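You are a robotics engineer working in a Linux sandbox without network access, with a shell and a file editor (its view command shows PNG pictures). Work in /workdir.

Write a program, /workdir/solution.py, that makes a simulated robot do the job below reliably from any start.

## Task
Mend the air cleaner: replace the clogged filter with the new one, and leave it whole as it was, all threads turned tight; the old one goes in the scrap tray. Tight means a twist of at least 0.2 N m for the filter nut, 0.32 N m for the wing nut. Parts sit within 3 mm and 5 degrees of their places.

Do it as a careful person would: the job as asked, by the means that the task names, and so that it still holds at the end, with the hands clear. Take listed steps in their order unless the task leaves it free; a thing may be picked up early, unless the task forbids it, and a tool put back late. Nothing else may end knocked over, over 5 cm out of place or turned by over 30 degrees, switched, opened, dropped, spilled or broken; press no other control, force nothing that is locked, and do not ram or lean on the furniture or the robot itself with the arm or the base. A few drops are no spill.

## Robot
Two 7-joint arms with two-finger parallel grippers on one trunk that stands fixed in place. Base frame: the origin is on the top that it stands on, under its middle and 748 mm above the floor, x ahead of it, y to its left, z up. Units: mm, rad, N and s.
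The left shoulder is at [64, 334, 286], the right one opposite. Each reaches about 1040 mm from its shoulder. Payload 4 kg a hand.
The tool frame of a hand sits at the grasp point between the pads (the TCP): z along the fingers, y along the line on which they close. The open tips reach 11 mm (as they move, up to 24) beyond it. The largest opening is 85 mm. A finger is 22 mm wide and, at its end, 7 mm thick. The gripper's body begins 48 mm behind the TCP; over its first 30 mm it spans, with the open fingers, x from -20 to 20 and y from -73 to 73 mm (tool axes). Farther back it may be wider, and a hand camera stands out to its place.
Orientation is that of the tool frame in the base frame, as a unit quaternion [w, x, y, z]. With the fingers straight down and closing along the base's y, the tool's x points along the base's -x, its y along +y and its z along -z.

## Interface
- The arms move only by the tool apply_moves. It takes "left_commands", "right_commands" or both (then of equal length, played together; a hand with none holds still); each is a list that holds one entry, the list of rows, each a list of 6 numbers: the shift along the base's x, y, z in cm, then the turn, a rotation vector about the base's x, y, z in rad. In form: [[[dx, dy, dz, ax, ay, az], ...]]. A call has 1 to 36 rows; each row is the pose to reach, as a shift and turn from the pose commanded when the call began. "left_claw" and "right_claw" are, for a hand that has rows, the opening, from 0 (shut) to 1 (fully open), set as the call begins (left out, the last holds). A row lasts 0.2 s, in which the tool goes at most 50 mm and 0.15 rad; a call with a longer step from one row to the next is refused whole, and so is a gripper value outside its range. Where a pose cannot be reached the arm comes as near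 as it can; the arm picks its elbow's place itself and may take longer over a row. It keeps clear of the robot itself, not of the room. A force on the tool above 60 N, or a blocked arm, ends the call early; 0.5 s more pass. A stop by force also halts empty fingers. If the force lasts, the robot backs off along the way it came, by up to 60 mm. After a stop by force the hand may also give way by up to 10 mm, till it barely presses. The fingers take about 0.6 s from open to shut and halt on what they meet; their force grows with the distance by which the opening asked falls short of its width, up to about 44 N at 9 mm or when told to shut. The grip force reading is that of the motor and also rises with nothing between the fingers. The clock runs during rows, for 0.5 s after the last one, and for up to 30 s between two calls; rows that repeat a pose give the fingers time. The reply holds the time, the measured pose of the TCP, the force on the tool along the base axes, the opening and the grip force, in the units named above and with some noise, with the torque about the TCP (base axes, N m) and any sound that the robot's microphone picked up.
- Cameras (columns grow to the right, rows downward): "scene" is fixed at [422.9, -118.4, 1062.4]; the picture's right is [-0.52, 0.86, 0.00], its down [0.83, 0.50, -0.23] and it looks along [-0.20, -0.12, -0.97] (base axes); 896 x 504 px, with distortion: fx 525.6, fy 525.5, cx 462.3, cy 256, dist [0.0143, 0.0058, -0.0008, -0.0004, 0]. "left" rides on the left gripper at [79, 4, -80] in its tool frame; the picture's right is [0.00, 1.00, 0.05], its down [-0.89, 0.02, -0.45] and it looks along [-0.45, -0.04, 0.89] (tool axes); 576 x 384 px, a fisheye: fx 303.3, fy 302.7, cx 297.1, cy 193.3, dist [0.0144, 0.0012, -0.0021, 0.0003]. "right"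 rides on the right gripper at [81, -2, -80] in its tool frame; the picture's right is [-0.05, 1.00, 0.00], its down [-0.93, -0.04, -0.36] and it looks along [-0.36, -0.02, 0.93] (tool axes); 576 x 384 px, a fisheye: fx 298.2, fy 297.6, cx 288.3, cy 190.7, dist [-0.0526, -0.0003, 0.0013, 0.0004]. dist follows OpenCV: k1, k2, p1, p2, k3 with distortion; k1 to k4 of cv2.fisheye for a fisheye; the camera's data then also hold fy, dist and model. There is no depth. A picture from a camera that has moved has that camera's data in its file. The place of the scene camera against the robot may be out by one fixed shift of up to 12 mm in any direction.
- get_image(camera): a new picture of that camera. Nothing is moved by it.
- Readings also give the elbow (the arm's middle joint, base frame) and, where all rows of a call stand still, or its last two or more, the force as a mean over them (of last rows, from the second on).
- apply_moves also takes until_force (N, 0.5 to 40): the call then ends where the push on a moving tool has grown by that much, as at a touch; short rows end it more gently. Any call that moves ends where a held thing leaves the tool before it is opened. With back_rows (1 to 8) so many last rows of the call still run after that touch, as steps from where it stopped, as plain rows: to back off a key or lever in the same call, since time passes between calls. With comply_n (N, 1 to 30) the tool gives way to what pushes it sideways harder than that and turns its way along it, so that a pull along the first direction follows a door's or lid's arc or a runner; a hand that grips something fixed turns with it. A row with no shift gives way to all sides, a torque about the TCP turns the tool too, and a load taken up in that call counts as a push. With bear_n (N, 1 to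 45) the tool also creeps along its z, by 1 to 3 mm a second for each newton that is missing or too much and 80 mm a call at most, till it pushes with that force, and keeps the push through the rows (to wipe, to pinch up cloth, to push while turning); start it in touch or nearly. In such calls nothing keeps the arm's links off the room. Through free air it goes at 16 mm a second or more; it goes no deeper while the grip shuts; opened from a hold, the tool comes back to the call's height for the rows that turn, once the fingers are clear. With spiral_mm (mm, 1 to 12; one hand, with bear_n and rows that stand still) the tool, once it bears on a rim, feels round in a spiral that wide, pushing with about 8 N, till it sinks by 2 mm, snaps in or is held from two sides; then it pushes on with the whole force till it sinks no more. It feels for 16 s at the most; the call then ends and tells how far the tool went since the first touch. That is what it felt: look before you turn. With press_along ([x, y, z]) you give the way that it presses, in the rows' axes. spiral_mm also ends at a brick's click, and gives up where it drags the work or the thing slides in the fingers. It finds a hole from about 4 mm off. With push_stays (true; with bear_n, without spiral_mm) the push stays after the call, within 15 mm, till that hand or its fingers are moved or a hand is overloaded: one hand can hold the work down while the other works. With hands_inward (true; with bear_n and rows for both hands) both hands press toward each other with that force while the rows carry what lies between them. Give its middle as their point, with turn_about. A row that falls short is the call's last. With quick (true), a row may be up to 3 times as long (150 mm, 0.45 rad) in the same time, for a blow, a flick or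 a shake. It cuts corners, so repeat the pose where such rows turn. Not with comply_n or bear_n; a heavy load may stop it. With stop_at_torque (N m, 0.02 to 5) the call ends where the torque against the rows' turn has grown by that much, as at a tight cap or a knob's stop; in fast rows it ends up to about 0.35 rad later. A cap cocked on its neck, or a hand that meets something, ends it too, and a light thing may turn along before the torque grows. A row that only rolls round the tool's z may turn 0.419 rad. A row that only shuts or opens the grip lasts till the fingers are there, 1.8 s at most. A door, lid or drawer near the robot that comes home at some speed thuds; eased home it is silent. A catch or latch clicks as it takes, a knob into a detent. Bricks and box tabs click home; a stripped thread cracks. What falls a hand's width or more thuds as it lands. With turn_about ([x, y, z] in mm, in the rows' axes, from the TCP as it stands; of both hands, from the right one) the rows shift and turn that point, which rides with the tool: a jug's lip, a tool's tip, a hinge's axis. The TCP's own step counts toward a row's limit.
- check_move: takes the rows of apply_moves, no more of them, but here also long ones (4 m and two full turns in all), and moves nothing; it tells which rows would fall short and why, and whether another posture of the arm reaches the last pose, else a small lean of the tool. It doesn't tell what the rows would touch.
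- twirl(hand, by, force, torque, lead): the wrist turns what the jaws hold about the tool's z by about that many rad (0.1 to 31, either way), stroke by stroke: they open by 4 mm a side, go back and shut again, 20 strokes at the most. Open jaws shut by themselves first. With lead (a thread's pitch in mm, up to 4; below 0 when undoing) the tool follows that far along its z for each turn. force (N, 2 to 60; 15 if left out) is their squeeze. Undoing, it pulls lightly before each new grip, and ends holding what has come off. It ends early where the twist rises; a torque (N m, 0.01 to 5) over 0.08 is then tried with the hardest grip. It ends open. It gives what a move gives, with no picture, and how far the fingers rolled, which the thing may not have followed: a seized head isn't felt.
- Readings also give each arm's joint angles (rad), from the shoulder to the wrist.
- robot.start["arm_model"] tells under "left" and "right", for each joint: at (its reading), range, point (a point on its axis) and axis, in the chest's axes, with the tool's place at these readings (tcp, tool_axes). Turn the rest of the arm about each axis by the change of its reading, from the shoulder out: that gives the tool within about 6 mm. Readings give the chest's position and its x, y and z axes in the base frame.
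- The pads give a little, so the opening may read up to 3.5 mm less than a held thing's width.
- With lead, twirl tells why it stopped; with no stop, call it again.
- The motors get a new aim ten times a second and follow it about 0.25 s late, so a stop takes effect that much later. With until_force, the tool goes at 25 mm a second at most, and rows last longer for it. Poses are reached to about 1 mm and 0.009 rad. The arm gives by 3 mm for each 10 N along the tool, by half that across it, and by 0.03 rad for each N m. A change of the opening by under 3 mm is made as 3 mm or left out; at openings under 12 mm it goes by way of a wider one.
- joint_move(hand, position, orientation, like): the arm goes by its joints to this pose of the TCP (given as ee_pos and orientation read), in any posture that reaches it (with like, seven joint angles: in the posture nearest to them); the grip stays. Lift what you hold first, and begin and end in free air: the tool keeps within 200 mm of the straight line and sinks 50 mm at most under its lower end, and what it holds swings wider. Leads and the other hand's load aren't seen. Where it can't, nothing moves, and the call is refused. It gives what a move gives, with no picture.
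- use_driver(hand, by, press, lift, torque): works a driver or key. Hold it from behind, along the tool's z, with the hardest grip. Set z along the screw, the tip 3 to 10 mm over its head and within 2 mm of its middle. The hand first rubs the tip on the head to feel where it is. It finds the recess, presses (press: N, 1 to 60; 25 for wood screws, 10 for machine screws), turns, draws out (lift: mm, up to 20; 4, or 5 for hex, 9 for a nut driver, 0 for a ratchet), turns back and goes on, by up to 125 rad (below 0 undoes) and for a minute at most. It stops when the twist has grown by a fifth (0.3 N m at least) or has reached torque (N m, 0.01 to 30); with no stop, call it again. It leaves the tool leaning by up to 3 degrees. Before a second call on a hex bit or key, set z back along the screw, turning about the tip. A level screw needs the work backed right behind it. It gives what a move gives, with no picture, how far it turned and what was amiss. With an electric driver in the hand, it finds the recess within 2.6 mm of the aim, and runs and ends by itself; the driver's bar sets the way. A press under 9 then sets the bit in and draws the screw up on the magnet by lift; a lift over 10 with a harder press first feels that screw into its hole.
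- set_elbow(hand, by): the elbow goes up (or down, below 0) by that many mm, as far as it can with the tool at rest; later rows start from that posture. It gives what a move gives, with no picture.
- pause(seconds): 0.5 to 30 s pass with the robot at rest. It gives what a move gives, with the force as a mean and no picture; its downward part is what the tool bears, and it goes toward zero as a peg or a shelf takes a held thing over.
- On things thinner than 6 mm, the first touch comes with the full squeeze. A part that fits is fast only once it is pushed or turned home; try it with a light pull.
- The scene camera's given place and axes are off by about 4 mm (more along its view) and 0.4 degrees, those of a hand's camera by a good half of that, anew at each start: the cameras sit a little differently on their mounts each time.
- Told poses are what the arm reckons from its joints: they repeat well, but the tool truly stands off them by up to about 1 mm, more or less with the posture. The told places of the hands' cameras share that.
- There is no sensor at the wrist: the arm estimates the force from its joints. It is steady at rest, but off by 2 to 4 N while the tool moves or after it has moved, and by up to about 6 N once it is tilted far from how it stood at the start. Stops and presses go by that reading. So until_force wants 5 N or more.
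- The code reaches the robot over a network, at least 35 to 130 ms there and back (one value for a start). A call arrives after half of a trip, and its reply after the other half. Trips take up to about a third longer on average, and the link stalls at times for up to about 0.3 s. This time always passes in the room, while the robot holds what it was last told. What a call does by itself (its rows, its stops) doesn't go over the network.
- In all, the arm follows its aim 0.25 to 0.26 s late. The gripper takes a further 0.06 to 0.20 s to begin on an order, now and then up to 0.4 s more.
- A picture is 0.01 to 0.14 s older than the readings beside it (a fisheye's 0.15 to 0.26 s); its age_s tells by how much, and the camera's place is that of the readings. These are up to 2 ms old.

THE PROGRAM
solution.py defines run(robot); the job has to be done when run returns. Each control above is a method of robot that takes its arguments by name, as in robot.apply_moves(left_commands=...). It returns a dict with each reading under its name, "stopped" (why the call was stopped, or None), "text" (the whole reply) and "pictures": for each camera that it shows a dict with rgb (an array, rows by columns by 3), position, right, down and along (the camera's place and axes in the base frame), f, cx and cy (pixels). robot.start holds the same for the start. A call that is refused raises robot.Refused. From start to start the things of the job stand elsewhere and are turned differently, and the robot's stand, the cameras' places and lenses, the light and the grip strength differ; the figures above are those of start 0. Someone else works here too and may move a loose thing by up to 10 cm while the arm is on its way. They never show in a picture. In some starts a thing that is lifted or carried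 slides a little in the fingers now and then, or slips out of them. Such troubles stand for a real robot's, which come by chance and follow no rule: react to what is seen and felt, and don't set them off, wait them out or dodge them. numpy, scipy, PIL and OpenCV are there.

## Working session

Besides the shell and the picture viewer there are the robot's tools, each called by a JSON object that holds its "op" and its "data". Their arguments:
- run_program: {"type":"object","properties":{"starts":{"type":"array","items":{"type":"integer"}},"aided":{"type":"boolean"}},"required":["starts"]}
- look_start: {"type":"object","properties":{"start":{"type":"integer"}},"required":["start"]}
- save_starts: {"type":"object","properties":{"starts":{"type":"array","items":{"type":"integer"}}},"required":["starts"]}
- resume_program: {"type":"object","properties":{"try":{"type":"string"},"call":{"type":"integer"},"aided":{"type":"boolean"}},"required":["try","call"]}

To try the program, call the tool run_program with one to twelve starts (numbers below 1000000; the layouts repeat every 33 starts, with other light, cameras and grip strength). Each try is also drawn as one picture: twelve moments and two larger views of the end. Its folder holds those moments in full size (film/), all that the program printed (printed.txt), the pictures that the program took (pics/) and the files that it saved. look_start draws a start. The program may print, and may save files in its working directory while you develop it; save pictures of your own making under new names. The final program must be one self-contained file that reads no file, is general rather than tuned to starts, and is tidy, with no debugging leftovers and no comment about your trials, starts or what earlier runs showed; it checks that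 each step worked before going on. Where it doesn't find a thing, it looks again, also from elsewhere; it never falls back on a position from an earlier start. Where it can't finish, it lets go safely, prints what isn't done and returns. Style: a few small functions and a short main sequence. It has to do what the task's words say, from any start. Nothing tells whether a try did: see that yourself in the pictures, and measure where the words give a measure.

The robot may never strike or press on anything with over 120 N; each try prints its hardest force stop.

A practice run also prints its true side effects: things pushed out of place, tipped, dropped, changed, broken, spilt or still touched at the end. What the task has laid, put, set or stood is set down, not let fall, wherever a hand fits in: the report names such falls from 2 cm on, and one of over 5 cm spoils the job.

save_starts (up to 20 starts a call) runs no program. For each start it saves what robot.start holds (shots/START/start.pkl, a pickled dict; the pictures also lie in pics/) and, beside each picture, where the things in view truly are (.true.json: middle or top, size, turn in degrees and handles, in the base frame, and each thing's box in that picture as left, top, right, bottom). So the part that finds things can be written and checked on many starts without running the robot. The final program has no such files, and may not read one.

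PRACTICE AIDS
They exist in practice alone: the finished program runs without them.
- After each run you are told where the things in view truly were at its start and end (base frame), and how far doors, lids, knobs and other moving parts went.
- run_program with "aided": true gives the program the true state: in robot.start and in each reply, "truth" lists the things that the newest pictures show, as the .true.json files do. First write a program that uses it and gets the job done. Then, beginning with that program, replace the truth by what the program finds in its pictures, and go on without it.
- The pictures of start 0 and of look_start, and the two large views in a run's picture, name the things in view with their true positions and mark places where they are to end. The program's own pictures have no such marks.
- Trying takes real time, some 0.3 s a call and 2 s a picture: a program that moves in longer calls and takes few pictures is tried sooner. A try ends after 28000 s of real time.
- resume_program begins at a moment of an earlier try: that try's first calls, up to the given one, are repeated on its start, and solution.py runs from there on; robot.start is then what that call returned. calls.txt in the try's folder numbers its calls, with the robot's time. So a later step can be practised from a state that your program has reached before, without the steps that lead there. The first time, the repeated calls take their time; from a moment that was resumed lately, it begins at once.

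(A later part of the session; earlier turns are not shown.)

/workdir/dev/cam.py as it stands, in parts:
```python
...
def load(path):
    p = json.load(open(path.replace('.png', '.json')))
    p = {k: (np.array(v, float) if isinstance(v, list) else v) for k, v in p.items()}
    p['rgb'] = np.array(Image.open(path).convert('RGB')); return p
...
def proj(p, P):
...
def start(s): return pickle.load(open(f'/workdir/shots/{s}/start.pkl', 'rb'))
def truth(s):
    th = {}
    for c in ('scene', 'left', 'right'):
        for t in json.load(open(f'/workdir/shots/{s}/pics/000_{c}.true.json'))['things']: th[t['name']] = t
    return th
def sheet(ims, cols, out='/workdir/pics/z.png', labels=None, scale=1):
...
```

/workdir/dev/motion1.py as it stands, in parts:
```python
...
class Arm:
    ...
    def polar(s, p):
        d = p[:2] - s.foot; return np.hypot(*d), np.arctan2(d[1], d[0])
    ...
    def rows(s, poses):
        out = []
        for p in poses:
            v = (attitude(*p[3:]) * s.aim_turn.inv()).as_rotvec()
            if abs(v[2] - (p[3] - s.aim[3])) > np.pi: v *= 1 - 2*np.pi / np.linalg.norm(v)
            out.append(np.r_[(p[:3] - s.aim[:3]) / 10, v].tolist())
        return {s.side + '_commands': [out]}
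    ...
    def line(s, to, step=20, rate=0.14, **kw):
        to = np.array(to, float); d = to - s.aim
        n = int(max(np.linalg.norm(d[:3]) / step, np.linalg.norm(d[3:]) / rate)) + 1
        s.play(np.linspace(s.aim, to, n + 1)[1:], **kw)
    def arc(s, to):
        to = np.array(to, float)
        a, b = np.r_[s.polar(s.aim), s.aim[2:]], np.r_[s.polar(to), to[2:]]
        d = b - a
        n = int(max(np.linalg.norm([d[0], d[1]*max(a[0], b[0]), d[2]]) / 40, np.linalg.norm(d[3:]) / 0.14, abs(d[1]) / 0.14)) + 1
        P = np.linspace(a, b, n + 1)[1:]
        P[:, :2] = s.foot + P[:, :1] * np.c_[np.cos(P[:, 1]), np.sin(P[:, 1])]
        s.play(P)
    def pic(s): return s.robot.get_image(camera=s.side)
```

{"op": "run_program", "data": {"starts": [33,49,55,60,44,38], "aided": true}}

```text
start 33: the program ran to its end; ended at 33 s after 44 calls; force stops 0; side effects: none; picture: runs/011_start33/film.png
truly, at the start (base frame, mm): new filter middle [157.0, -571.0, 23.0], turned 0.0 degrees; filter cover middle [83.0, -187.0, 90.0], turned 83.0 degrees; wing nut middle [83.0, -187.0, 151.0], turned -115.0 degrees; cleaner scrap top [175.0, 66.0, -4.0], turned 66.0 degrees
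truly, at the end (base frame, mm): new filter middle [157.0, -571.0, 23.0], turned 0.0 degrees; filter cover middle [83.0, -187.0, 90.0], turned 83.0 degrees; wing nut middle [83.0, -187.0, 151.0], turned -115.0 degrees; cleaner scrap top [175.0, 66.0, -4.0], turned 66.0 degrees; scrap tray middle [175.0, 66.0, 9.0], turned 66.0 degrees; leaflet middle [-212.0, -57.0, 120.0], turned 90.0 degrees
ture reaches the last pose from here; it does with the tool turned by [-0.175, -0.192, 0.0] rad about the base axes)', 'left hand would fall short': 'row 3 (row 3: the arm would meet the other arm; short by 0.0 mm and 0.227 rad; no clear posture reaches the last pose from here; it does with the tool turned by [-0.175, -0.192, 0.0] rad about the base axes)', 'truth': [{'name': 'new filter', 'centre': [157.0, -571.0, 23.0], 'size': [58.0, 58.0, 62.0], 'yaw': 0.0, 'tilt': 0, 'foot_top_z': [-8.0, 54.0]}, {'name': 'filter cover', 'centre': [83.0, -187.0, 90.0], 'size': [85.0, 85.0, 97.0], 'yaw': 83.0, 'tilt': 0, 'foot_top_z': [42.0, 139.0]}, {'name': 'wing nut', 'centre': [83.0, -187.0, 151.0], 'size': [45.0, 19.0, 21.0], 'yaw': -115.0, 'tilt': 0, 'foot_top_z': [140.0, 161.0]}, {'name': 'cleaner scrap', 'top': [175.0, 66.0, -4.0], 'size': [148.0, 121.0], 'yaw': 66.0}, {'name': 'scrap tray', 'centre': [175.0, 66.0, 9.0], 'size': [154.0, 128.0, 33.0], 'yaw': 66.0, 'tilt': 0, 'foot_top_z': [-8.0, 25.0]}, {'name': 'leaflet', 'centre': [-212.0, -57.0, 120.0], 'size': [404.0, 185.0, 255.0], 'yaw': 90.0, 'tilt': 0, 'foot_top_z': [-8.0, 248.0]}], 'pictures': {}}
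130 xxxxxxx...... {'stopped': None, 'text': 'left hand would fall short: row 3 (row 3: the arm would meet the other arm; short by 0.0 mm and 0.192 rad; no clear posture reaches the last pose from here; it does with the tool turned by [-0.175, -0.192, 0.0] rad about the base axes)', 'left hand would fall short': 'row 3 (row 3: the arm would meet the other arm; short by 0.0 mm and 0.192 rad; no clear posture reaches the last pose from here; it does with the tool turned by [-0.175, -0.192, 0.0] rad about the base axes)', 'truth': [{'name': 'new filter', 'centre': [157.0, -571.0, 23.0], 'size': [58.0, 58.0, 62.0], 'yaw': 0.0, 'tilt': 0, 'foot_top_z': [-8.0, 54.0]}, {'name': 'filter cover', 'centre': [83.0, -187.0, 90.0], 'size': [85.0, 85.0, 97.0], 'yaw': 83.0, 'tilt': 0, 'foot_top_z': [42.0, 139.0]}, {'name': 'wing nut', 'centre': [83.0, -187.0, 151.0], 'size': [45.0, 19.0, 21.0], 'yaw': -115.0, 'tilt': 0, 'foot_top_z': [140.0, 161.0]}, {'name': 'cleaner scrap', 'top': [175.0, 66.0, -4.0], 'size': [148.0, 121.0], 'yaw': 66.0}, {'name': 'scrap tray', 'centre': [175.0, 66.0, 9.0], 'size': [154.0, 128.0, 33.0], 'yaw': 66.0, 'tilt': 0, 'foot_top_z': [-8.0, 25.0]}, {'name': 'leaflet', 'centre': [-212.0, -57.0, 120.0], 'size': [404.0, 185.0, 255.0], 'yaw': 90.0, 'tilt': 0, 'foot_top_z': [-8.0, 248.0]}], 'pictures': {}}

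start 49: the program ran to its end; ended at 36 s after 44 calls; force stops 0; side effects: none; picture: runs/011_start49/film.png
truly, at the start (base frame, mm): new filter middle [202.0, 10.0, 29.0], turned 179.0 degrees; filter cover middle [205.0, 305.0, 99.0], turned 96.0 degrees; wing nut middle [205.0, 305.0, 160.0], turned 3.0 degrees; cleaner scrap top [158.0, 614.0, 1.0], turned 124.0 degrees
truly, at the end (base frame, mm): new filter middle [202.0, 10.0, 29.0], turned 179.0 degrees; filter cover middle [205.0, 305.0, 99.0], turned 96.0 degrees; wing nut middle [205.0, 305.0, 160.0], turned 3.0 degrees; cleaner scrap top [158.0, 614.0, 1.0], turned 124.0 degrees; scrap tray middle [158.0, 614.0, 15.0], turned 124.0 degrees; leaflet middle [-146.0, 373.0, 126.0], turned 81.0 degrees
0.1 y=0.70 e=-0.1 0.7 0.1 q=1.2 1.0 -0.6 0.7 0.5 1.5 -0.8
r  t=32.7 p=204.6 305.1 199.6 y=-0.71 e=-0.4 0.1 -0.4 q=1.5 1.0 0.5 0.7 -0.4 1.5 -1.9
160 .........xxxx {'stopped': None, 'text': 'right hand would fall short: row 3 (row 3: the arm would meet the other arm; short by 0.0 mm and 1.309 rad; another posture of the arm reaches the last pose)', 'right hand would fall short': 'row 3 (row 3: the arm would meet the other arm; short by 0.0 mm and 1.309 rad; another posture of the arm reaches the last pose)', 'truth': [{'name': 'new filter', 'centre': [202.0, 10.0, 29.0], 'size': [60.0, 60.0, 64.0], 'yaw': 179.0, 'tilt': 0, 'foot_top_z': [-3.0, 61.0]}, {'name': 'filter cover', 'centre': [205.0, 305.0, 99.0], 'size': [88.0, 88.0, 101.0], 'yaw': 96.0, 'tilt': 0, 'foot_top_z': [48.0, 149.0]}, {'name': 'wing nut', 'centre': [205.0, 305.0, 160.0], 'size': [47.0, 19.0, 21.0], 'yaw': 3.0, 'tilt': 0, 'foot_top_z': [150.0, 171.0]}, {'name': 'cleaner scrap', 'top': [158.0, 614.0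, 1.0], 'size': [136.0, 107.0], 'yaw': 124.0}, {'name': 'scrap tray', 'centre': [158.0, 614.0, 15.0], 'size': [142.0, 112.0, 36.0], 'yaw': 124.0, 'tilt': 0, 'foot_top_z': [-3.0, 33.0]}, {'name': 'leaflet', 'centre': [-146.0, 373.0, 126.0], 'size': [408.0, 187.0, 258.0], 'yaw': 81.0, 'tilt': 0, 'foot_top_z': [-3.0, 255.0]}], 'pictures': {}}
130 ..........xxx {'stopped': None, 'text': 'right hand would fall short: row 3 (row 3: the arm would meet the other arm; short by 0.0 mm and 1.117 rad; another posture of the arm reaches the last pose)', 'right hand would fall short': 'row 3 (row 3: the arm would meet the other arm; short by 0.0 mm and 1.117 rad; another posture of the arm reaches the last pose)', 'truth': [{'name': 'new filter', 'centre': [202.0, 10.0, 29.0], 'size': [60.0, 60.0, 64.0], 'yaw': 179.0, 'tilt': 0, 'foot_top_z': [-3.0, 61.0]}, {'name': 'filter cover', 'centre': [205.0, 305.0, 99.0], 'size': [88.0, 88.0, 101.0], 'yaw': 96.0, 'tilt': 0, 'foot_top_z': [48.0, 149.0]}, {'name': 'wing nut', 'centre': [205.0, 305.0, 160.0], 'size': [47.0, 19.0, 21.0], 'yaw': 3.0, 'tilt': 0, 'foot_top_z': [150.0, 171.0]}, {'name': 'cleaner scrap', 'top': [158.0, 614.0, 1.0], 'size': [136.0, 107.0], 'yaw': 124.0}, {'name': 'scrap tray', 'centre': [158.0, 614.0, 15.0], 'size': [142.0, 112.0, 36.0], 'yaw': 124.0, 'tilt': 0, 'foot_top_z': [-3.0, 33.0]}, {'name': 'leaflet', 'centre': [-146.0, 373.0, 126.0], 'size': [408.0, 187.0, 258.0], 'yaw': 81.0, 'tilt': 0, 'foot_top_z': [-3.0, 255.0]}], 'pictures': {}}

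start 55: the program ran to its end; ended at 32 s after 44 calls; force stops 0; side effects: none; picture: runs/011_start55/film.png
truly, at the start (base frame, mm): new filter middle [99.0, 94.0, 26.0], turned -2.0 degrees; filter cover middle [56.0, -129.0, 87.0], turned -88.0 degrees; wing nut middle [56.0, -129.0, 140.0], turned -88.0 degrees; cleaner scrap top [221.0, -405.0, 1.0], turned -57.0 degrees; leaflet middle [345.0, -46.0, 139.0], turned -86.0 degrees; scrap tray middle [221.0, -405.0, 14.0], turned -57.0 degrees
truly, at the end (base frame, mm): new filter middle [99.0, 94.0, 26.0], turned -2.0 degrees; filter cover middle [56.0, -129.0, 87.0], turned -88.0 degrees; wing nut middle [56.0, -129.0, 140.0], turned -88.0 degrees; cleaner scrap top [221.0, -405.0, 1.0], turned -57.0 degrees; leaflet middle [345.0, -46.0, 139.0], turned -86.0 degrees; scrap tray middle [221.0, -405.0, 14.0], turned -57.0 degrees
r  t=5.2 p=300.2 -420.0 400.7 y=-0.00 e=0.2 0.0 0.7 q=0.5 -0.2 0.6 1.7 0.1 1.6 0.2
l  t=10.4 p=299.9 420.3 400.0 y=0.00 e=-0.1 0.3 0.0 q=0.3 -0.2 0.5 1.7 0.1 1.6 0.2
r  t=13.0 p=299.5 -130.0 400.3 y=-0.01 e=-0.5 0.0 0.3 q=0.8 -0.0 0.1 1.6 0.0 1.6 -0.7
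r  t=18.2 p=200.6 -700.1 400.1 y=-1.20 e=0.6 -0.1 0.1 q=-0.5 0.3 1.0 1.4 -0.2 1.6 0.2
l  t=21.5 p=301.0 129.9 400.1 y=-0.00 e=1.0 -0.1 0.1 q=0.7 -0.0 -0.0 1.6 0.0 1.6 -0.7
l  t=24.5 p=56.2 -128.7 270.1 y=-0.01 e=0.2 0.3 0.1 q=1.4 0.4 -0.3 1.5 0.1 1.3 -1.7
l  t=26.7 p=56.2 -129.8 201.1 y=-0.00 e=0.2 -0.8 1.1 q=1.4 0.5 -0.3 1.6 0.1 1.1 -1.7
l  t=28.2 p=55.9 -129.5 200.3 y=-0.70 e=-0.1 -0.5 0.3 q=1.3 0.5 -0.5 1.6 0.3 1.1 -1.1
l  t=30.2 p=56.2 -129.1 200.0 y=0.70 e=0.2 -0.1 0.0 q=1.9 0.5 0.5 1.6 -0.2 1.1 -2.1
160 ............. 
130 .............

start 60: the program ran to its end; ended at 30 s after 44 calls; force stops 0; side effects: none; picture: runs/011_start60/film.png
truly, at the start (base frame, mm): new filter middle [185.0, 484.0, 29.0], turned -9.0 degrees; filter cover middle [72.0, 172.0, 92.0], turned -89.0 degrees; wing nut middle [72.0, 172.0, 148.0], turned -60.0 degrees; cleaner scrap top [12.0, -152.0, 3.0], turned -73.0 degrees; leaflet middle [333.0, 177.0, 130.0], turned -92.0 degrees
truly, at the end (base frame, mm): new filter middle [185.0, 484.0, 29.0], turned -9.0 degrees; filter cover middle [72.0, 172.0, 92.0], turned -89.0 degrees; wing nut middle [72.0, 172.0, 148.0], turned -60.0 degrees; cleaner scrap top [12.0, -152.0, 3.0], turned -73.0 degrees; leaflet middle [333.0, 177.0, 130.0], turned -92.0 degrees; scrap tray middle [12.0, -152.0, 16.0], turned -73.0 degrees
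l  t=5.2 p=299.7 419.9 400.3 y=-0.01 e=-0.3 -0.1 0.3 q=0.0 -0.2 0.3 1.7 0.1 1.6 0.3
r  t=10.5 p=299.7 -419.9 400.1 y=0.00 e=-0.3 0.1 0.1 q=0.4 -0.2 0.6 1.7 0.1 1.6 0.2
l  t=13.7 p=300.4 130.4 399.6 y=0.00 e=0.4 0.4 -0.4 q=0.4 0.0 -0.3 1.6 0.0 1.6 -0.7
l  t=18.8 p=200.5 700.1 400.4 y=1.20 e=0.5 0.1 0.4 q=-0.7 0.2 0.6 1.4 -0.1 1.6 0.1
r  t=21.4 p=299.7 -130.2 399.9 y=0.00 e=-0.3 -0.2 -0.1 q=0.7 -0.0 0.0 1.6 0.0 1.6 -0.7
r  t=24.7 p=71.6 172.0 269.5 y=-0.00 e=-0.4 0.0 -0.5 q=1.4 0.5 -0.2 1.3 0.1 1.3 -1.6
r  t=26.1 p=71.9 172.2 199.8 y=0.00 e=-0.1 0.2 -0.2 q=1.4 0.6 -0.2 1.5 0.1 1.1 -1.6
r  t=27.3 p=71.7 171.7 200.2 y=0.70 e=-0.3 -0.3 0.2 q=1.3 0.6 -0.4 1.5 0.2 1.1 -1.0
r  t=29.2 p=71.6 172.3 200.3 y=-0.70 e=-0.4 0.3 0.3 q=1.8 0.6 0.4 1.5 -0.2 1.1 -2.1
160 ......xxxxxxx {'stopped': None, 'text': 'right hand would fall short: row 2, 3 (row 2: the arm would meet the other arm; short by 0.0 mm and 0.209 rad; another posture of the arm reaches the last pose)', 'right hand would fall short': 'row 2, 3 (row 2: the arm would meet the other arm; short by 0.0 mm and 0.209 rad; another posture of the arm reaches the last pose)', 'truth': [{'name': 'new filter', 'centre': [185.0, 484.0, 29.0], 'size': [54.0, 54.0, 58.0], 'yaw': -9.0, 'tilt': 0, 'foot_top_z': [-1.0, 58.0]}, {'name': 'filter cover', 'centre': [72.0, 172.0, 92.0], 'size': [80.0, 80.0, 91.0], 'yaw': -89.0, 'tilt': 0, 'foot_top_z': [46.0, 138.0]}, {'name': 'wing nut', 'centre': [72.0, 172.0, 148.0], 'size': [43.0, 18.0, 19.0], 'yaw': -60.0, 'tilt': 0, 'foot_top_z': [139.0, 158.0]}, {'name': 'cleaner scrap', 'top': [12.0, -152.0, 3.0], 'size': [144.0, 109.0], 'yaw': -73.0}, {'name': 'leaflet', 'centre': [333.0, 177.0, 130.0], 'size': [415.0, 190.0, 262.0], 'yaw': -92.0, 'tilt': 0, 'foot_top_z': [-1.0, 261.0]}, {'name': 'scrap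 tray', 'centre': [12.0, -152.0, 16.0], 'size': [150.0, 115.0, 33.0], 'yaw': -73.0, 'tilt': 0, 'foot_top_z': [-1.0, 32.0]}], 'pictures': {}}
130 .............

start 44: the program ran to its end; ended at 33 s after 44 calls; force stops 0; side effects: none; picture: runs/011_start44/film.png
truly, at the start (base frame, mm): new filter middle [65.0, -205.0, 28.0], turned -152.0 degrees; filter cover middle [179.0, -138.0, 93.0], turned 93.0 degrees; wing nut middle [179.0, -138.0, 151.0], turned 93.0 degrees; cleaner scrap top [134.0, 109.0, 2.0], turned 104.0 degrees
truly, at the end (base frame, mm): new filter middle [65.0, -205.0, 28.0], turned -152.0 degrees; filter cover middle [179.0, -138.0, 93.0], turned 93.0 degrees; wing nut middle [179.0, -138.0, 151.0], turned 93.0 degrees; cleaner scrap top [134.0, 109.0, 2.0], turned 104.0 degrees; scrap tray middle [134.0, 109.0, 15.0], turned 104.0 degrees; leaflet middle [-147.0, -228.0, 128.0], turned 95.0 degrees
r  t=5.2 p=299.7 -419.6 399.9 y=0.00 e=-0.3 0.4 -0.1 q=-0.1 -0.1 0.2 1.7 0.0 1.6 0.3
l  t=10.6 p=299.8 419.9 399.5 y=0.00 e=-0.2 -0.1 -0.5 q=0.3 -0.2 0.5 1.7 0.1 1.6 0.2
r  t=13.2 p=299.4 -130.2 399.8 y=0.00 e=-0.6 -0.2 -0.2 q=0.3 0.0 -0.3 1.6 -0.0 1.6 -0.7
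r  t=18.5 p=200.8 -699.5 399.7 y=-1.20 e=0.8 0.5 -0.3 q=-0.8 0.2 0.6 1.4 -0.1 1.6 0.1
l  t=22.0 p=300.7 130.4 400.2 y=-0.00 e=0.7 0.4 0.2 q=0.7 -0.0 -0.0 1.6 0.0 1.6 -0.7
l  t=24.7 p=179.1 -138.2 270.3 y=-0.00 e=0.1 -0.2 0.3 q=1.2 0.5 -0.2 1.4 0.1 1.3 -1.4
l  t=27.0 p=179.3 -137.6 200.5 y=-0.00 e=0.3 0.4 0.5 q=1.2 0.5 -0.2 1.5 0.1 1.1 -1.4
l  t=28.4 p=178.7 -137.5 200.4 y=-0.71 e=-0.3 0.5 0.4 q=1.1 0.5 -0.4 1.5 0.2 1.1 -0.8
l  t=30.3 p=178.6 -138.7 200.4 y=0.71 e=-0.4 -0.7 0.4 q=1.5 0.5 0.4 1.6 -0.2 1.1 -1.9
160 ............. 
130 .............

start 38: the program ran to its end; ended at 33 s after 44 calls; force stops 0; side effects: none; picture: runs/011_start38/film.png
truly, at the start (base frame, mm): new filter middle [252.0, 529.0, 29.0], turned -31.0 degrees; filter cover middle [141.0, 217.0, 94.0], turned -90.0 degrees; wing nut middle [141.0, 217.0, 151.0], turned -90.0 degrees; cleaner scrap top [179.0, -128.0, 3.0], turned -104.0 degrees; leaflet middle [397.0, 247.0, 141.0], turned -88.0 degrees
truly, at the end (base frame, mm): new filter middle [252.0, 529.0, 29.0], turned -31.0 degrees; filter cover middle [141.0, 217.0, 94.0], turned -90.0 degrees; wing nut middle [141.0, 217.0, 151.0], turned -90.0 degrees; cleaner scrap top [179.0, -128.0, 3.0], turned -104.0 degrees; leaflet middle [397.0, 247.0, 141.0], turned -88.0 degrees; scrap tray middle [179.0, -128.0, 16.0], turned -104.0 degrees
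q=1.2 0.7 -0.4 1.3 0.2 1.2 -0.9
r  t=30.9 p=140.7 216.3 200.0 y=-0.70 e=-0.3 -0.7 0.0 q=1.6 0.7 0.3 1.3 -0.2 1.2 -2.0
160 ......xxxxxxx {'stopped': None, 'text': 'right hand would fall short: row 2, 3 (row 2: the arm would meet the other arm; short by 0.0 mm and 0.262 rad; another posture of the arm reaches the last pose)', 'right hand would fall short': 'row 2, 3 (row 2: the arm would meet the other arm; short by 0.0 mm and 0.262 rad; another posture of the arm reaches the last pose)', 'truth': [{'name': 'new filter', 'centre': [252.0, 529.0, 29.0], 'size': [56.0, 56.0, 60.0], 'yaw': -31.0, 'tilt': 0, 'foot_top_z': [-1.0, 59.0]}, {'name': 'filter cover', 'centre': [141.0, 217.0, 94.0], 'size': [82.0, 82.0, 94.0], 'yaw': -90.0, 'tilt': 0, 'foot_top_z': [47.0, 141.0]}, {'name': 'wing nut', 'centre': [141.0, 217.0, 151.0], 'size': [44.0, 18.0, 20.0], 'yaw': -90.0, 'tilt': 0, 'foot_top_z': [141.0, 161.0]}, {'name': 'cleaner scrap', 'top': [179.0, -128.0, 3.0], 'size': [142.0, 111.0], 'yaw': -104.0}, {'name': 'leaflet', 'centre': [397.0, 247.0, 141.0], 'size': [447.0, 205.0, 282.0], 'yaw': -88.0, 'tilt': 0, 'foot_top_z': [-1.0, 282.0]}, {'name': 'scrap tray', 'centre': [179.0, -128.0, 16.0], 'size': [148.0, 117.0, 33.0], 'yaw': -104.0, 'tilt': 0, 'foot_top_z': [-1.0, 32.0]}], 'pictures': {}}
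130 ......xxxxxxx {'stopped': None, 'text': 'right hand would fall short: row 2, 3 (row 2: the arm would meet the other arm; short by 0.0 mm and 0.244 rad; another posture of the arm reaches the last pose)', 'right hand would fall short': 'row 2, 3 (row 2: the arm would meet the other arm; short by 0.0 mm and 0.244 rad; another posture of the arm reaches the last pose)', 'truth': [{'name': 'new filter', 'centre': [252.0, 529.0, 29.0], 'size': [56.0, 56.0, 60.0], 'yaw': -31.0, 'tilt': 0, 'foot_top_z': [-1.0, 59.0]}, {'name': 'filter cover', 'centre': [141.0, 217.0, 94.0], 'size': [82.0, 82.0, 94.0], 'yaw': -90.0, 'tilt': 0, 'foot_top_z': [47.0, 141.0]}, {'name': 'wing nut', 'centre': [141.0, 217.0, 151.0], 'size': [44.0, 18.0, 20.0], 'yaw': -90.0, 'tilt': 0, 'foot_top_z': [141.0, 161.0]}, {'name': 'cleaner scrap', 'top': [179.0, -128.0, 3.0], 'size': [142.0, 111.0], 'yaw': -104.0}, {'name': 'leaflet', 'centre': [397.0, 247.0, 141.0], 'size': [447.0, 205.0, 282.0], 'yaw': -88.0, 'tilt': 0, 'foot_top_z': [-1.0, 282.0]}, {'name': 'scrap tray', 'centre': [179.0, -128.0, 16.0], 'size': [148.0, 117.0, 33.0], 'yaw': -104.0, 'tilt': 0, 'foot_top_z': [-1.0, 32.0]}], 'pictures': {}}
```

```bash
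cd /workdir; ls runs
```

```text
002_start1
004_start15
005_start15
006_start15
007_start15
008_start15
009_start15
010_start15
011_start33
011_start38
011_start44
011_start49
011_start55
011_start60
```

```bash
cd /workdir; cat dev/motion1.py > solution.py; cat >> solution.py <<'EOF'
import builtins, re
def print(*a): builtins.print(*a, file=open('log.txt', 'a'))
def run(robot):
    T = {t['name']: t for t in robot.start['truth']}
    arms = [Arm(robot, s) for s in ('left', 'right')]
    c = np.array(T['wing nut']['centre'])
    main = min(arms, key=lambda a: abs(a.polar(c)[0] - 470)); other = arms[1 - arms.index(main)]
    try:
        for a in sorted(arms, key=lambda a: a.aim[1] * a.sign):
            a.arc([300, -420 * a.sign, 400, 0, 0]); a.pic()
        other.arc([300, -130 * other.sign, 400, 0, 0]); other.pic()
        other.arc([200, -700 * other.sign, 400, -1.2 * other.sign, 0])
        robot.get_image(camera='scene')
        main.arc([300, -130 * main.sign, 400, 0, 0]); main.pic()
        az = main.polar(c)[1]
        main.arc([*c[:2], 270, 0, 0]); main.pic()
        for z in (270, 200, c[2] + 14, c[2] - 18):
          res = []
          for sg in (-1, 1):
            r = robot.check_move(**main.rows([np.r_[c[:2], z, sg * k * 0.1, 0] for k in range(33)]))
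            m = re.search(r'row (\d+)', r['text'])
            res += [round(sg * (int(m[1]) - 2) * 0.1, 1), r['text'].split('(')[1][:45]] if m else ['free']
          print('WIN', z, round(az, 2), res)
        main.line([*c[:2], 200, 0, 0]); main.pic()
        main.line([*c[:2], 200, 0.7 * main.sign, 0], rate=0.24); main.pic()
        main.line([*c[:2], 200, -0.7 * main.sign, 0], rate=0.24); main.pic()
    except RuntimeError as e:
        builtins.print(e)
EOF
```

```text
(no output)
```

{"op": "run_program", "data": {"starts": [66,67,68,69,70,71,75,78,82,84,89,93], "aided": true}}

```text
start 66: the program ran to its end; ended at 31 s after 26 calls; force stops 0; side effects: none; picture: runs/012_start66/film.png
truly, at the start (base frame, mm): new filter middle [157.0, -571.0, 23.0], turned 0.0 degrees; filter cover middle [83.0, -187.0, 90.0], turned 83.0 degrees; wing nut middle [83.0, -187.0, 151.0], turned -115.0 degrees; cleaner scrap top [175.0, 66.0, -4.0], turned 66.0 degrees
truly, at the end (base frame, mm): new filter middle [157.0, -571.0, 23.0], turned 0.0 degrees; filter cover middle [83.0, -187.0, 90.0], turned 83.0 degrees; wing nut middle [83.0, -187.0, 151.0], turned -115.0 degrees; cleaner scrap top [175.0, 66.0, -4.0], turned 66.0 degrees; scrap tray middle [175.0, 66.0, 9.0], turned 66.0 degrees; leaflet middle [-212.0, -58.0, 120.0], turned 90.0 degrees

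start 67: the program ran to its end; ended at 31 s after 26 calls; force stops 0; side effects: none; picture: runs/012_start67/film.png
truly, at the start (base frame, mm): new filter middle [97.0, 201.0, 23.0], turned -169.0 degrees; filter cover middle [137.0, -159.0, 84.0], turned -90.0 degrees; wing nut middle [137.0, -159.0, 138.0], turned -163.0 degrees; cleaner scrap top [304.0, -396.0, -1.0], turned -90.0 degrees; leaflet middle [476.0, -55.0, 135.0], turned -81.0 degrees; scrap tray middle [304.0, -396.0, 11.0], turned -90.0 degrees
truly, at the end (base frame, mm): new filter middle [97.0, 201.0, 23.0], turned -169.0 degrees; filter cover middle [137.0, -159.0, 84.0], turned -90.0 degrees; wing nut middle [137.0, -159.0, 138.0], turned -163.0 degrees; cleaner scrap top [304.0, -396.0, -1.0], turned -90.0 degrees; scrap tray middle [304.0, -396.0, 11.0], turned -90.0 degrees; leaflet middle [476.0, -55.0, 135.0], turned -81.0 degrees

start 68: the program ran to its end; ended at 30 s after 26 calls; force stops 0; side effects: none; picture: runs/012_start68/film.png
truly, at the start (base frame, mm): new filter middle [289.0, 252.0, 27.0], turned -98.0 degrees; filter cover middle [151.0, -49.0, 89.0], turned -95.0 degrees; wing nut middle [151.0, -49.0, 145.0], turned -162.0 degrees; cleaner scrap top [205.0, -298.0, 2.0], turned -77.0 degrees; leaflet middle [465.0, -34.0, 137.0], turned -82.0 degrees; scrap tray middle [205.0, -298.0, 15.0], turned -77.0 degrees
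truly, at the end (base frame, mm): new filter middle [289.0, 252.0, 27.0], turned -98.0 degrees; filter cover middle [151.0, -49.0, 89.0], turned -95.0 degrees; wing nut middle [151.0, -49.0, 145.0], turned -162.0 degrees; cleaner scrap top [205.0, -298.0, 2.0], turned -77.0 degrees; scrap tray middle [205.0, -298.0, 15.0], turned -77.0 degrees; leaflet middle [465.0, -34.0, 137.0], turned -82.0 degrees

start 69: the program ran to its end; ended at 30 s after 26 calls; force stops 0; side effects: none; picture: runs/012_start69/film.png
truly, at the start (base frame, mm): new filter middle [91.0, 215.0, 25.0], turned 140.0 degrees; filter cover middle [113.0, 84.0, 95.0], turned -86.0 degrees; wing nut middle [113.0, 84.0, 156.0], turned -86.0 degrees; cleaner scrap top [199.0, -166.0, -4.0], turned -77.0 degrees; leaflet middle [429.0, 115.0, 131.0], turned -88.0 degrees; scrap tray middle [199.0, -166.0, 9.0], turned -77.0 degrees
truly, at the end (base frame, mm): new filter middle [91.0, 215.0, 25.0], turned 140.0 degrees; filter cover middle [113.0, 84.0, 95.0], turned -86.0 degrees; wing nut middle [113.0, 84.0, 156.0], turned -86.0 degrees; cleaner scrap top [199.0, -166.0, -4.0], turned -77.0 degrees; leaflet middle [429.0, 115.0, 131.0], turned -88.0 degrees; scrap tray middle [199.0, -166.0, 9.0], turned -77.0 degrees

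start 70: the program ran to its end; ended at 31 s after 26 calls; force stops 0; side effects: none; picture: runs/012_start70/film.png
truly, at the start (base frame, mm): new filter middle [248.0, 140.0, 27.0], turned -179.0 degrees; filter cover middle [133.0, 164.0, 90.0], turned -88.0 degrees; wing nut middle [133.0, 164.0, 145.0], turned -86.0 degrees; cleaner scrap top [107.0, -168.0, 3.0], turned -89.0 degrees; leaflet middle [469.0, 124.0, 123.0], turned -76.0 degrees; scrap tray middle [107.0, -168.0, 17.0], turned -89.0 degrees
truly, at the end (base frame, mm): new filter middle [248.0, 140.0, 27.0], turned -179.0 degrees; filter cover middle [133.0, 164.0, 90.0], turned -88.0 degrees; wing nut middle [133.0, 164.0, 145.0], turned -86.0 degrees; cleaner scrap top [107.0, -168.0, 3.0], turned -89.0 degrees; leaflet middle [469.0, 124.0, 123.0], turned -76.0 degrees; scrap tray middle [107.0, -168.0, 17.0], turned -89.0 degrees

start 71: the program ran to its end; ended at 30 s after 26 calls; force stops 0; side effects: none; picture: runs/012_start71/film.png
truly, at the start (base frame, mm): new filter middle [252.0, 529.0, 29.0], turned -31.0 degrees; filter cover middle [141.0, 217.0, 94.0], turned -90.0 degrees; wing nut middle [141.0, 217.0, 151.0], turned -90.0 degrees; cleaner scrap top [179.0, -128.0, 3.0], turned -104.0 degrees; leaflet middle [397.0, 247.0, 141.0], turned -88.0 degrees; scrap tray middle [179.0, -128.0, 16.0], turned -104.0 degrees
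truly, at the end (base frame, mm): new filter middle [252.0, 529.0, 29.0], turned -31.0 degrees; filter cover middle [141.0, 217.0, 94.0], turned -90.0 degrees; wing nut middle [141.0, 217.0, 151.0], turned -90.0 degrees; cleaner scrap top [179.0, -128.0, 3.0], turned -104.0 degrees; leaflet middle [397.0, 247.0, 141.0], turned -88.0 degrees; scrap tray middle [179.0, -128.0, 16.0], turned -104.0 degrees

start 75: the program ran to its end; ended at 31 s after 26 calls; force stops 0; side effects: none; picture: runs/012_start75/film.png
truly, at the start (base frame, mm): new filter middle [308.0, -555.0, 22.0], turned 14.0 degrees; filter cover middle [208.0, -257.0, 82.0], turned 85.0 degrees; wing nut middle [208.0, -257.0, 136.0], turned 85.0 degrees; cleaner scrap top [152.0, 67.0, -2.0], turned 86.0 degrees
truly, at the end (base frame, mm): new filter middle [308.0, -555.0, 22.0], turned 14.0 degrees; filter cover middle [208.0, -257.0, 82.0], turned 85.0 degrees; wing nut middle [208.0, -257.0, 136.0], turned 85.0 degrees; cleaner scrap top [152.0, 67.0, -2.0], turned 86.0 degrees; leaflet middle [-131.0, -319.0, 123.0], turned 89.0 degrees; scrap tray middle [152.0, 67.0, 11.0], turned 86.0 degrees

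start 78: the program ran to its end; ended at 31 s after 26 calls; force stops 0; side effects: none; picture: runs/012_start78/film.png
truly, at the start (base frame, mm): new filter middle [271.0, -296.0, 19.0], turned -105.0 degrees; filter cover middle [175.0, -137.0, 79.0], turned 95.0 degrees; wing nut middle [175.0, -137.0, 135.0], turned 76.0 degrees; cleaner scrap top [160.0, 86.0, -5.0], turned 94.0 degrees
truly, at the end (base frame, mm): new filter middle [271.0, -296.0, 19.0], turned -105.0 degrees; filter cover middle [175.0, -137.0, 79.0], turned 95.0 degrees; wing nut middle [175.0, -137.0, 135.0], turned 76.0 degrees; cleaner scrap top [160.0, 86.0, -5.0], turned 94.0 degrees; scrap tray middle [160.0, 86.0, 9.0], turned 94.0 degrees; leaflet middle [-121.0, -295.0, 127.0], turned 91.0 degrees

start 82: the program ran to its end; ended at 30 s after 26 calls; force stops 0; side effects: none; picture: runs/012_start82/film.png
truly, at the start (base frame, mm): new filter middle [202.0, 10.0, 29.0], turned 179.0 degrees; filter cover middle [205.0, 305.0, 99.0], turned 96.0 degrees; wing nut middle [205.0, 305.0, 160.0], turned 3.0 degrees; cleaner scrap top [158.0, 614.0, 1.0], turned 124.0 degrees
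truly, at the end (base frame, mm): new filter middle [202.0, 10.0, 29.0], turned 179.0 degrees; filter cover middle [205.0, 305.0, 99.0], turned 96.0 degrees; wing nut middle [205.0, 305.0, 160.0], turned 3.0 degrees; cleaner scrap top [158.0, 614.0, 1.0], turned 124.0 degrees; scrap tray middle [158.0, 614.0, 15.0], turned 124.0 degrees; leaflet middle [-146.0, 373.0, 126.0], turned 81.0 degrees

start 84: the program ran to its end; ended at 33 s after 26 calls; force stops 0; side effects: none; picture: runs/012_start84/film.png
truly, at the start (base frame, mm): new filter middle [281.0, 163.0, 22.0], turned -4.0 degrees; filter cover middle [209.0, 301.0, 89.0], turned 86.0 degrees; wing nut middle [209.0, 301.0, 149.0], turned 86.0 degrees; cleaner scrap top [166.0, 581.0, -5.0], turned 100.0 degrees
truly, at the end (base frame, mm): new filter middle [281.0, 163.0, 22.0], turned -4.0 degrees; filter cover middle [209.0, 301.0, 89.0], turned 86.0 degrees; wing nut middle [209.0, 301.0, 149.0], turned 86.0 degrees; cleaner scrap top [166.0, 581.0, -5.0], turned 100.0 degrees; scrap tray middle [166.0, 581.0, 9.0], turned 100.0 degrees; leaflet middle [-133.0, 392.0, 124.0], turned 89.0 degrees

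start 89: the program ran to its end; ended at 32 s after 26 calls; force stops 0; side effects: none; picture: runs/012_start89/film.png
truly, at the start (base frame, mm): new filter middle [78.0, 553.0, 27.0], turned -137.0 degrees; filter cover middle [96.0, 189.0, 94.0], turned -85.0 degrees; wing nut middle [96.0, 189.0, 152.0], turned -85.0 degrees; cleaner scrap top [254.0, -70.0, 1.0], turned -65.0 degrees; scrap tray middle [254.0, -70.0, 15.0], turned -65.0 degrees; leaflet middle [371.0, 324.0, 130.0], turned -68.0 degrees
truly, at the end (base frame, mm): new filter middle [78.0, 553.0, 27.0], turned -137.0 degrees; filter cover middle [96.0, 189.0, 94.0], turned -85.0 degrees; wing nut middle [96.0, 189.0, 152.0], turned -85.0 degrees; cleaner scrap top [254.0, -70.0, 1.0], turned -65.0 degrees; leaflet middle [371.0, 324.0, 130.0], turned -68.0 degrees; scrap tray middle [254.0, -70.0, 15.0], turned -65.0 degrees

start 93: the program ran to its end; ended at 30 s after 26 calls; force stops 0; side effects: none; picture: runs/012_start93/film.png
truly, at the start (base frame, mm): new filter middle [185.0, 484.0, 29.0], turned -9.0 degrees; filter cover middle [72.0, 172.0, 92.0], turned -89.0 degrees; wing nut middle [72.0, 172.0, 148.0], turned -60.0 degrees; cleaner scrap top [12.0, -152.0, 3.0], turned -73.0 degrees; leaflet middle [333.0, 177.0, 130.0], turned -92.0 degrees
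truly, at the end (base frame, mm): new filter middle [185.0, 484.0, 29.0], turned -9.0 degrees; filter cover middle [72.0, 172.0, 92.0], turned -89.0 degrees; wing nut middle [72.0, 172.0, 148.0], turned -60.0 degrees; cleaner scrap top [12.0, -152.0, 3.0], turned -73.0 degrees; leaflet middle [333.0, 177.0, 130.0], turned -92.0 degrees; scrap tray middle [12.0, -152.0, 16.0], turned -73.0 degrees
```

```bash
cd /workdir; for d in runs/012*; do echo $d; grep WIN $d/log.txt | sed 's/the arm would meet//g; s/(1 is at the shoulder//g; s/row [0-9]*: //g; s/; short[^'"'"']*//g' | cut -c1-110; done
```

```text
runs/012_start66
WIN 270 -1.53 ['free', 2.0, " the robot's body; "]
WIN 200 -1.53 [-1.2, ' the other arm; sho', 2.0, " the robot's body; "]
WIN 165.0 -1.53 [-1.0, ' the other arm; sho', 2.0, " the robot's body; "]
WIN 133.0 -1.53 [-1.0, ' the other arm; sho', 2.0, " the robot's body; "]
runs/012_start67
WIN 270 -1.41 ['free', 2.2, " the robot's body; "]
WIN 200 -1.41 ['free', 2.2, " the robot's body; "]
WIN 152.0 -1.41 ['free', 2.2, " the robot's body; "]
WIN 120.0 -1.41 ['free', 2.2, " the robot's body; "]
runs/012_start68
WIN 270 -1.34 ['free', 2.6, " the robot's body; "]
WIN 200 -1.34 ['free', 2.6, " the robot's body; "]
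WIN 159.0 -1.34 ['free', 2.6, " the robot's body; "]
WIN 127.0 -1.34 ['free', 2.6, " the robot's body; "]
runs/012_start69
WIN 270 1.44 [-2.4, " the robot's body; ", 'free']
WIN 200 1.44 [-2.4, " the robot's body; ", 'free']
WIN 170.0 1.44 [-2.4, " the robot's body; ", 'free']
WIN 138.0 1.44 [-2.4, " the robot's body; ", 'free']
runs/012_start70
WIN 270 1.42 [-2.2, " the robot's body; ", 'free']
WIN 200 1.42 [-2.2, " the robot's body; ", 'free']
WIN 159.0 1.42 [-2.2, " the robot's body; ", 'free']
WIN 127.0 1.42 [-2.2, " the robot's body; ", 'free']
runs/012_start71
WIN 270 1.42 [-2.1, " the robot's body; ", 'free']
WIN 200 1.42 [-2.1, " the robot's body; ", 1.6, ' the other arm; sho']
WIN 165.0 1.42 [-2.1, " the robot's body; ", 1.3, ' the other arm; sho']
WIN 133.0 1.42 [-2.1, " the robot's body; ", 1.3, ' the other arm; sho']
runs/012_start75
WIN 270 -1.32 ['free', 2.3, 'joint 6, 7 at its end ']
WIN 200 -1.32 ['free', 2.4, 'joint 7 at its end ']
WIN 150.0 -1.32 ['free', 2.4, 'joint 7 at its end ']
WIN 118.0 -1.32 ['free', 2.4, 'joint 7 at its end ']
runs/012_start78
WIN 270 -1.33 ['free', 2.4, " the robot's body; "]
WIN 200 -1.33 ['free', 2.4, " the robot's body; "]
WIN 149.0 -1.33 ['free', 2.4, " the robot's body; "]
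WIN 117.0 -1.33 ['free', 2.4, " the robot's body; "]
runs/012_start82
WIN 270 1.35 [-2.0, 'joint 6, 7 at its end ', 'free']
WIN 200 1.35 [-2.2, 'joint 7 at its end ', 2.3, ' the other arm; sho']
WIN 174.0 1.35 [-2.2, 'joint 7 at its end ', 2.3, ' the other arm; sho']
WIN 142.0 1.35 [-2.2, 'joint 7 at its end ', 2.0, ' the other arm; sho']
runs/012_start84
WIN 270 1.34 [-2.1, 'joint 6, 7 at its end ', 'free']
WIN 200 1.34 [-2.2, 'joint 7 at its end ', 2.5, ' the other arm; sho']
WIN 163.0 1.34 [-2.2, 'joint 7 at its end ', 2.6, ' the other arm; sho']
WIN 131.0 1.34 [-2.3, 'joint 7 at its end ', 2.6, ' the other arm; sho']
runs/012_start89
WIN 270 1.5 [-2.0, " the robot's body; ", 'free']
WIN 200 1.5 [-2.0, " the robot's body; ", 1.3, ' the other arm; sho']
WIN 166.0 1.5 [-2.0, " the robot's body; ", 1.1, ' the other arm; sho']
WIN 134.0 1.5 [-2.0, " the robot's body; ", 1.0, ' the other arm; sho']
runs/012_start93
WIN 270 1.55 [-2.0, " the robot's body; ", 'free']
WIN 200 1.55 [-2.0, " the robot's body; ", 1.3, ' the other arm; sho']
WIN 162.0 1.55 [-2.0, " the robot's body; ", 1.4, ' the other arm; sho']
WIN 130.0 1.55 [-2.0, " the robot's body; ", 'free']
```

```bash
cd /workdir/dev; ls ../runs/012_start66/pics; cat ../runs/012_start66/pics/0*6_*.json | head -c 400; cat > t1.py <<'EOF'
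from cam import *
from scipy.spatial.transform import Rotation as R
ims=[]
for s,h in ((0,'left'),(9,'right'),(16,'left'),(21,'right')):
    d=start(s);p=d['pictures'][h];q=d[h+'_orientation'];M=R.from_quat(q[1:]+q[:1]).as_matrix();t=np.array(d[h+'_ee_pos'])
    for sg in (-1,1):
        c=proj(p,t+M@[0,sg*46,-5]).astype(int)
        k=4;im=np.pad(p['rgb'],((0,60),(0,0),(0,0)))[c[1]-60:c[1]+60,c[0]-55:c[0]+55]
        im=cv2.resize((255*(im/255)**0.6).astype('u1'),None,fx=k,fy=k,interpolation=cv2.INTER_CUBIC)
        for x in (-11,11):
            for y in (42.5,49.5):
                for z in (11,-26):
                    u=(proj(p,t+M@[x,sg*y,z])-(c-[55,60])+.5)*k-.5
                    cv2.circle(im,tuple(int(round(v)) for v in u),2,(255,0,0),-1)
        ims.append(im)
sheet(ims,4)
EOF
python3 t1.py
```

```text
000_left.json
000_left.png
000_right.json
000_right.png
000_scene.json
000_scene.png
003_right.json
003_right.png
006_left.json
006_left.png
008_right.json
008_right.png
011_scene.json
011_scene.png
013_left.json
013_left.png
016_left.json
016_left.png
026_left.json
026_left.png
028_left.json
028_left.png
031_left.json
031_left.png
{"position": [373.5, 425.4, 482.8], "right": [0.0759, -0.9971, -0.0003], "down": [-0.8929, -0.0681, 0.4452], "along": [-0.4439, -0.0336, -0.8954], "f": 308.3, "cx": 283.4, "cy": 189.9, "fy": 307.6, "dist": [0.0052, -0.001, 0.0021, 0.0002], "model": "fisheye", "age_s": 0.197}{"position": [157.4, -182.3, 352.8], "right": [0.0753, -0.9971, -0.006], "down": [-0.8938, -0.0702, 0.4432], "along": [-0.442
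```

View /workdir/pics/z.png

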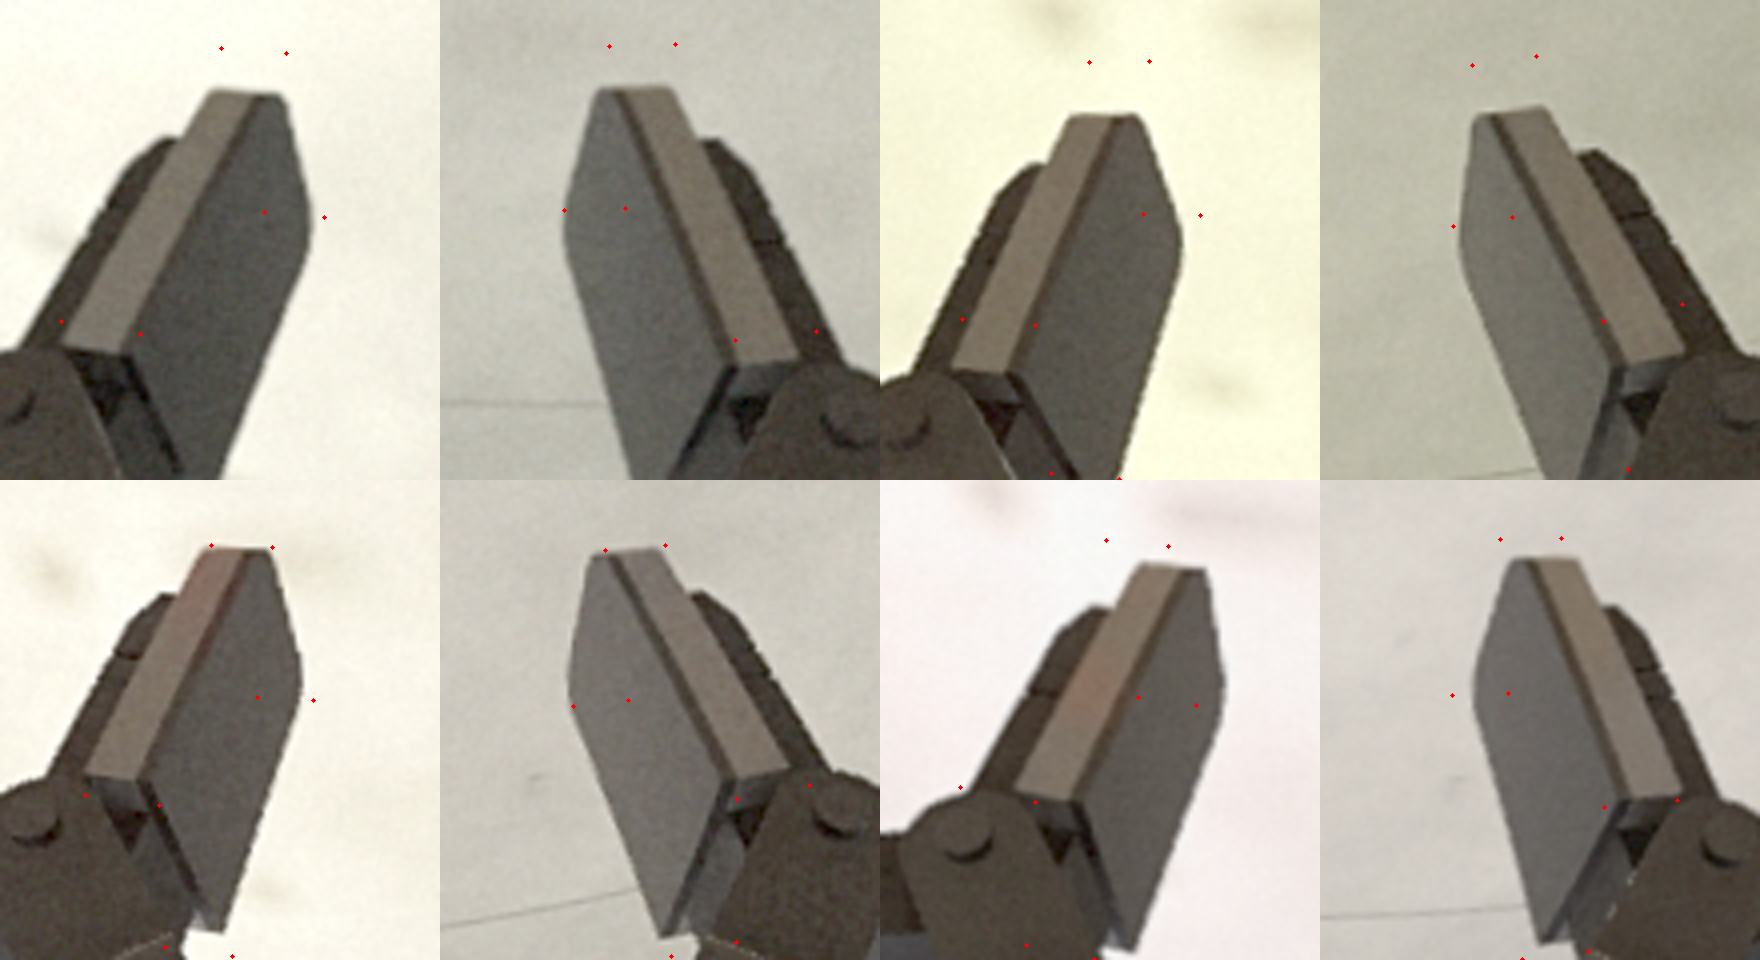

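```bash
cd /workdir/dev; cat > data.py <<'EOF'
from cam import *
import glob, re, os
def runs(pat): return sorted(sum([glob.glob(f'/workdir/runs/{p}_start*') for p in pat.split(',')], []))
def num(d): return int(re.search(r'start(\d+)', d)[1])
def pics(d, skip0=True):
    out = []
    for f in sorted(glob.glob(d + '/pics/*.png'), key=lambda f: int(os.path.basename(f).split('_')[0])):
        if skip0 and '/000_' in f: continue
        p = load(f); p['file'] = f; p['cam'] = f.split('_')[-1][:-4]; out.append(p)
    return out
EOF
cat > t2.py <<'EOF'
from data import *
ims=[];lab=[]
for d in runs('011,012'):
    T=truth(num(d)%33);P=pics(d)
    c=T['filter cover'];s=c['size'][0]/82;f=T['new filter']
    out=[]
    for p in (P[2],P[4]):
        def col(X):
            u=proj(p,X).round().astype(int)
            if not(0<=u[0]<576 and 0<=u[1]<384): return None
            return tuple(int(v) for v in np.median(p['rgb'][max(u[1]-1,0):u[1]+2,max(u[0]-1,0):u[0]+2].reshape(-1,3),0))
        out+=[col([c['centre'][0]+32*s,c['centre'][1],c['foot_top_z'][1]-26*s]),col([f['centre'][0]+15,f['centre'][1],f['foot_top_z'][1]]),col(T['cleaner scrap']['top']),'|']
    print(num(d),*out)
    ims+=[P[2]['rgb'],P[4]['rgb']];lab+=[num(d)]*2
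sheet(ims,6,labels=lab,scale=0.55)
EOF
python3 t2.py
```

```text
33 (193, 77, 84) (225, 119, 63) (59, 103, 186) | (198, 80, 91) None (70, 128, 217) |
38 (142, 46, 33) (248, 122, 80) (59, 94, 154) | (172, 52, 29) None (69, 112, 167) |
44 (174, 54, 50) (222, 83, 41) (56, 82, 136) | (202, 84, 74) (218, 116, 71) (62, 93, 150) |
49 (137, 34, 47) (163, 73, 30) (46, 76, 115) | (187, 50, 68) (225, 106, 51) None |
55 (183, 54, 71) (214, 128, 75) (76, 105, 165) | (185, 41, 52) (224, 124, 55) (85, 113, 160) |
60 (165, 51, 66) (223, 117, 71) (61, 101, 153) | (227, 69, 80) (250, 149, 94) (78, 127, 180) |
66 (218, 91, 77) (255, 154, 98) (74, 109, 177) | (217, 72, 59) None (75, 100, 164) |
67 (221, 50, 49) (255, 134, 53) (74, 106, 193) | (221, 54, 60) (246, 135, 71) (68, 96, 167) |
68 (194, 50, 42) (244, 119, 79) (77, 115, 194) | (164, 52, 40) (211, 118, 79) (91, 118, 158) |
69 (151, 55, 42) (229, 104, 35) (68, 97, 148) | (181, 74, 73) (236, 123, 68) (70, 108, 176) |
70 (148, 42, 55) (234, 124, 88) (58, 113, 168) | (182, 40, 44) (232, 135, 85) (72, 114, 174) |
71 (131, 39, 34) (211, 113, 61) (47, 92, 162) | (158, 44, 46) (206, 118, 83) (67, 110, 187) |
75 (187, 74, 63) (254, 131, 95) (58, 101, 136) | (170, 67, 51) (230, 128, 93) (58, 103, 164) |
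78 (200, 79, 50) (245, 131, 40) (61, 98, 155) | (199, 69, 46) (223, 105, 24) (56, 81, 147) |
82 (191, 63, 90) (231, 99, 68) (67, 100, 167) | (226, 72, 79) (255, 125, 72) (86, 108, 164) |
84 (219, 75, 78) (255, 143, 58) (68, 125, 213) | (177, 66, 70) (248, 136, 71) (65, 105, 166) |
89 (172, 71, 62) (254, 186, 82) (73, 120, 205) | (161, 58, 66) (244, 154, 90) (80, 118, 200) |
93 (175, 64, 34) (237, 141, 84) (84, 125, 184) | (227, 58, 33) (255, 147, 104) (87, 140, 237) |
```

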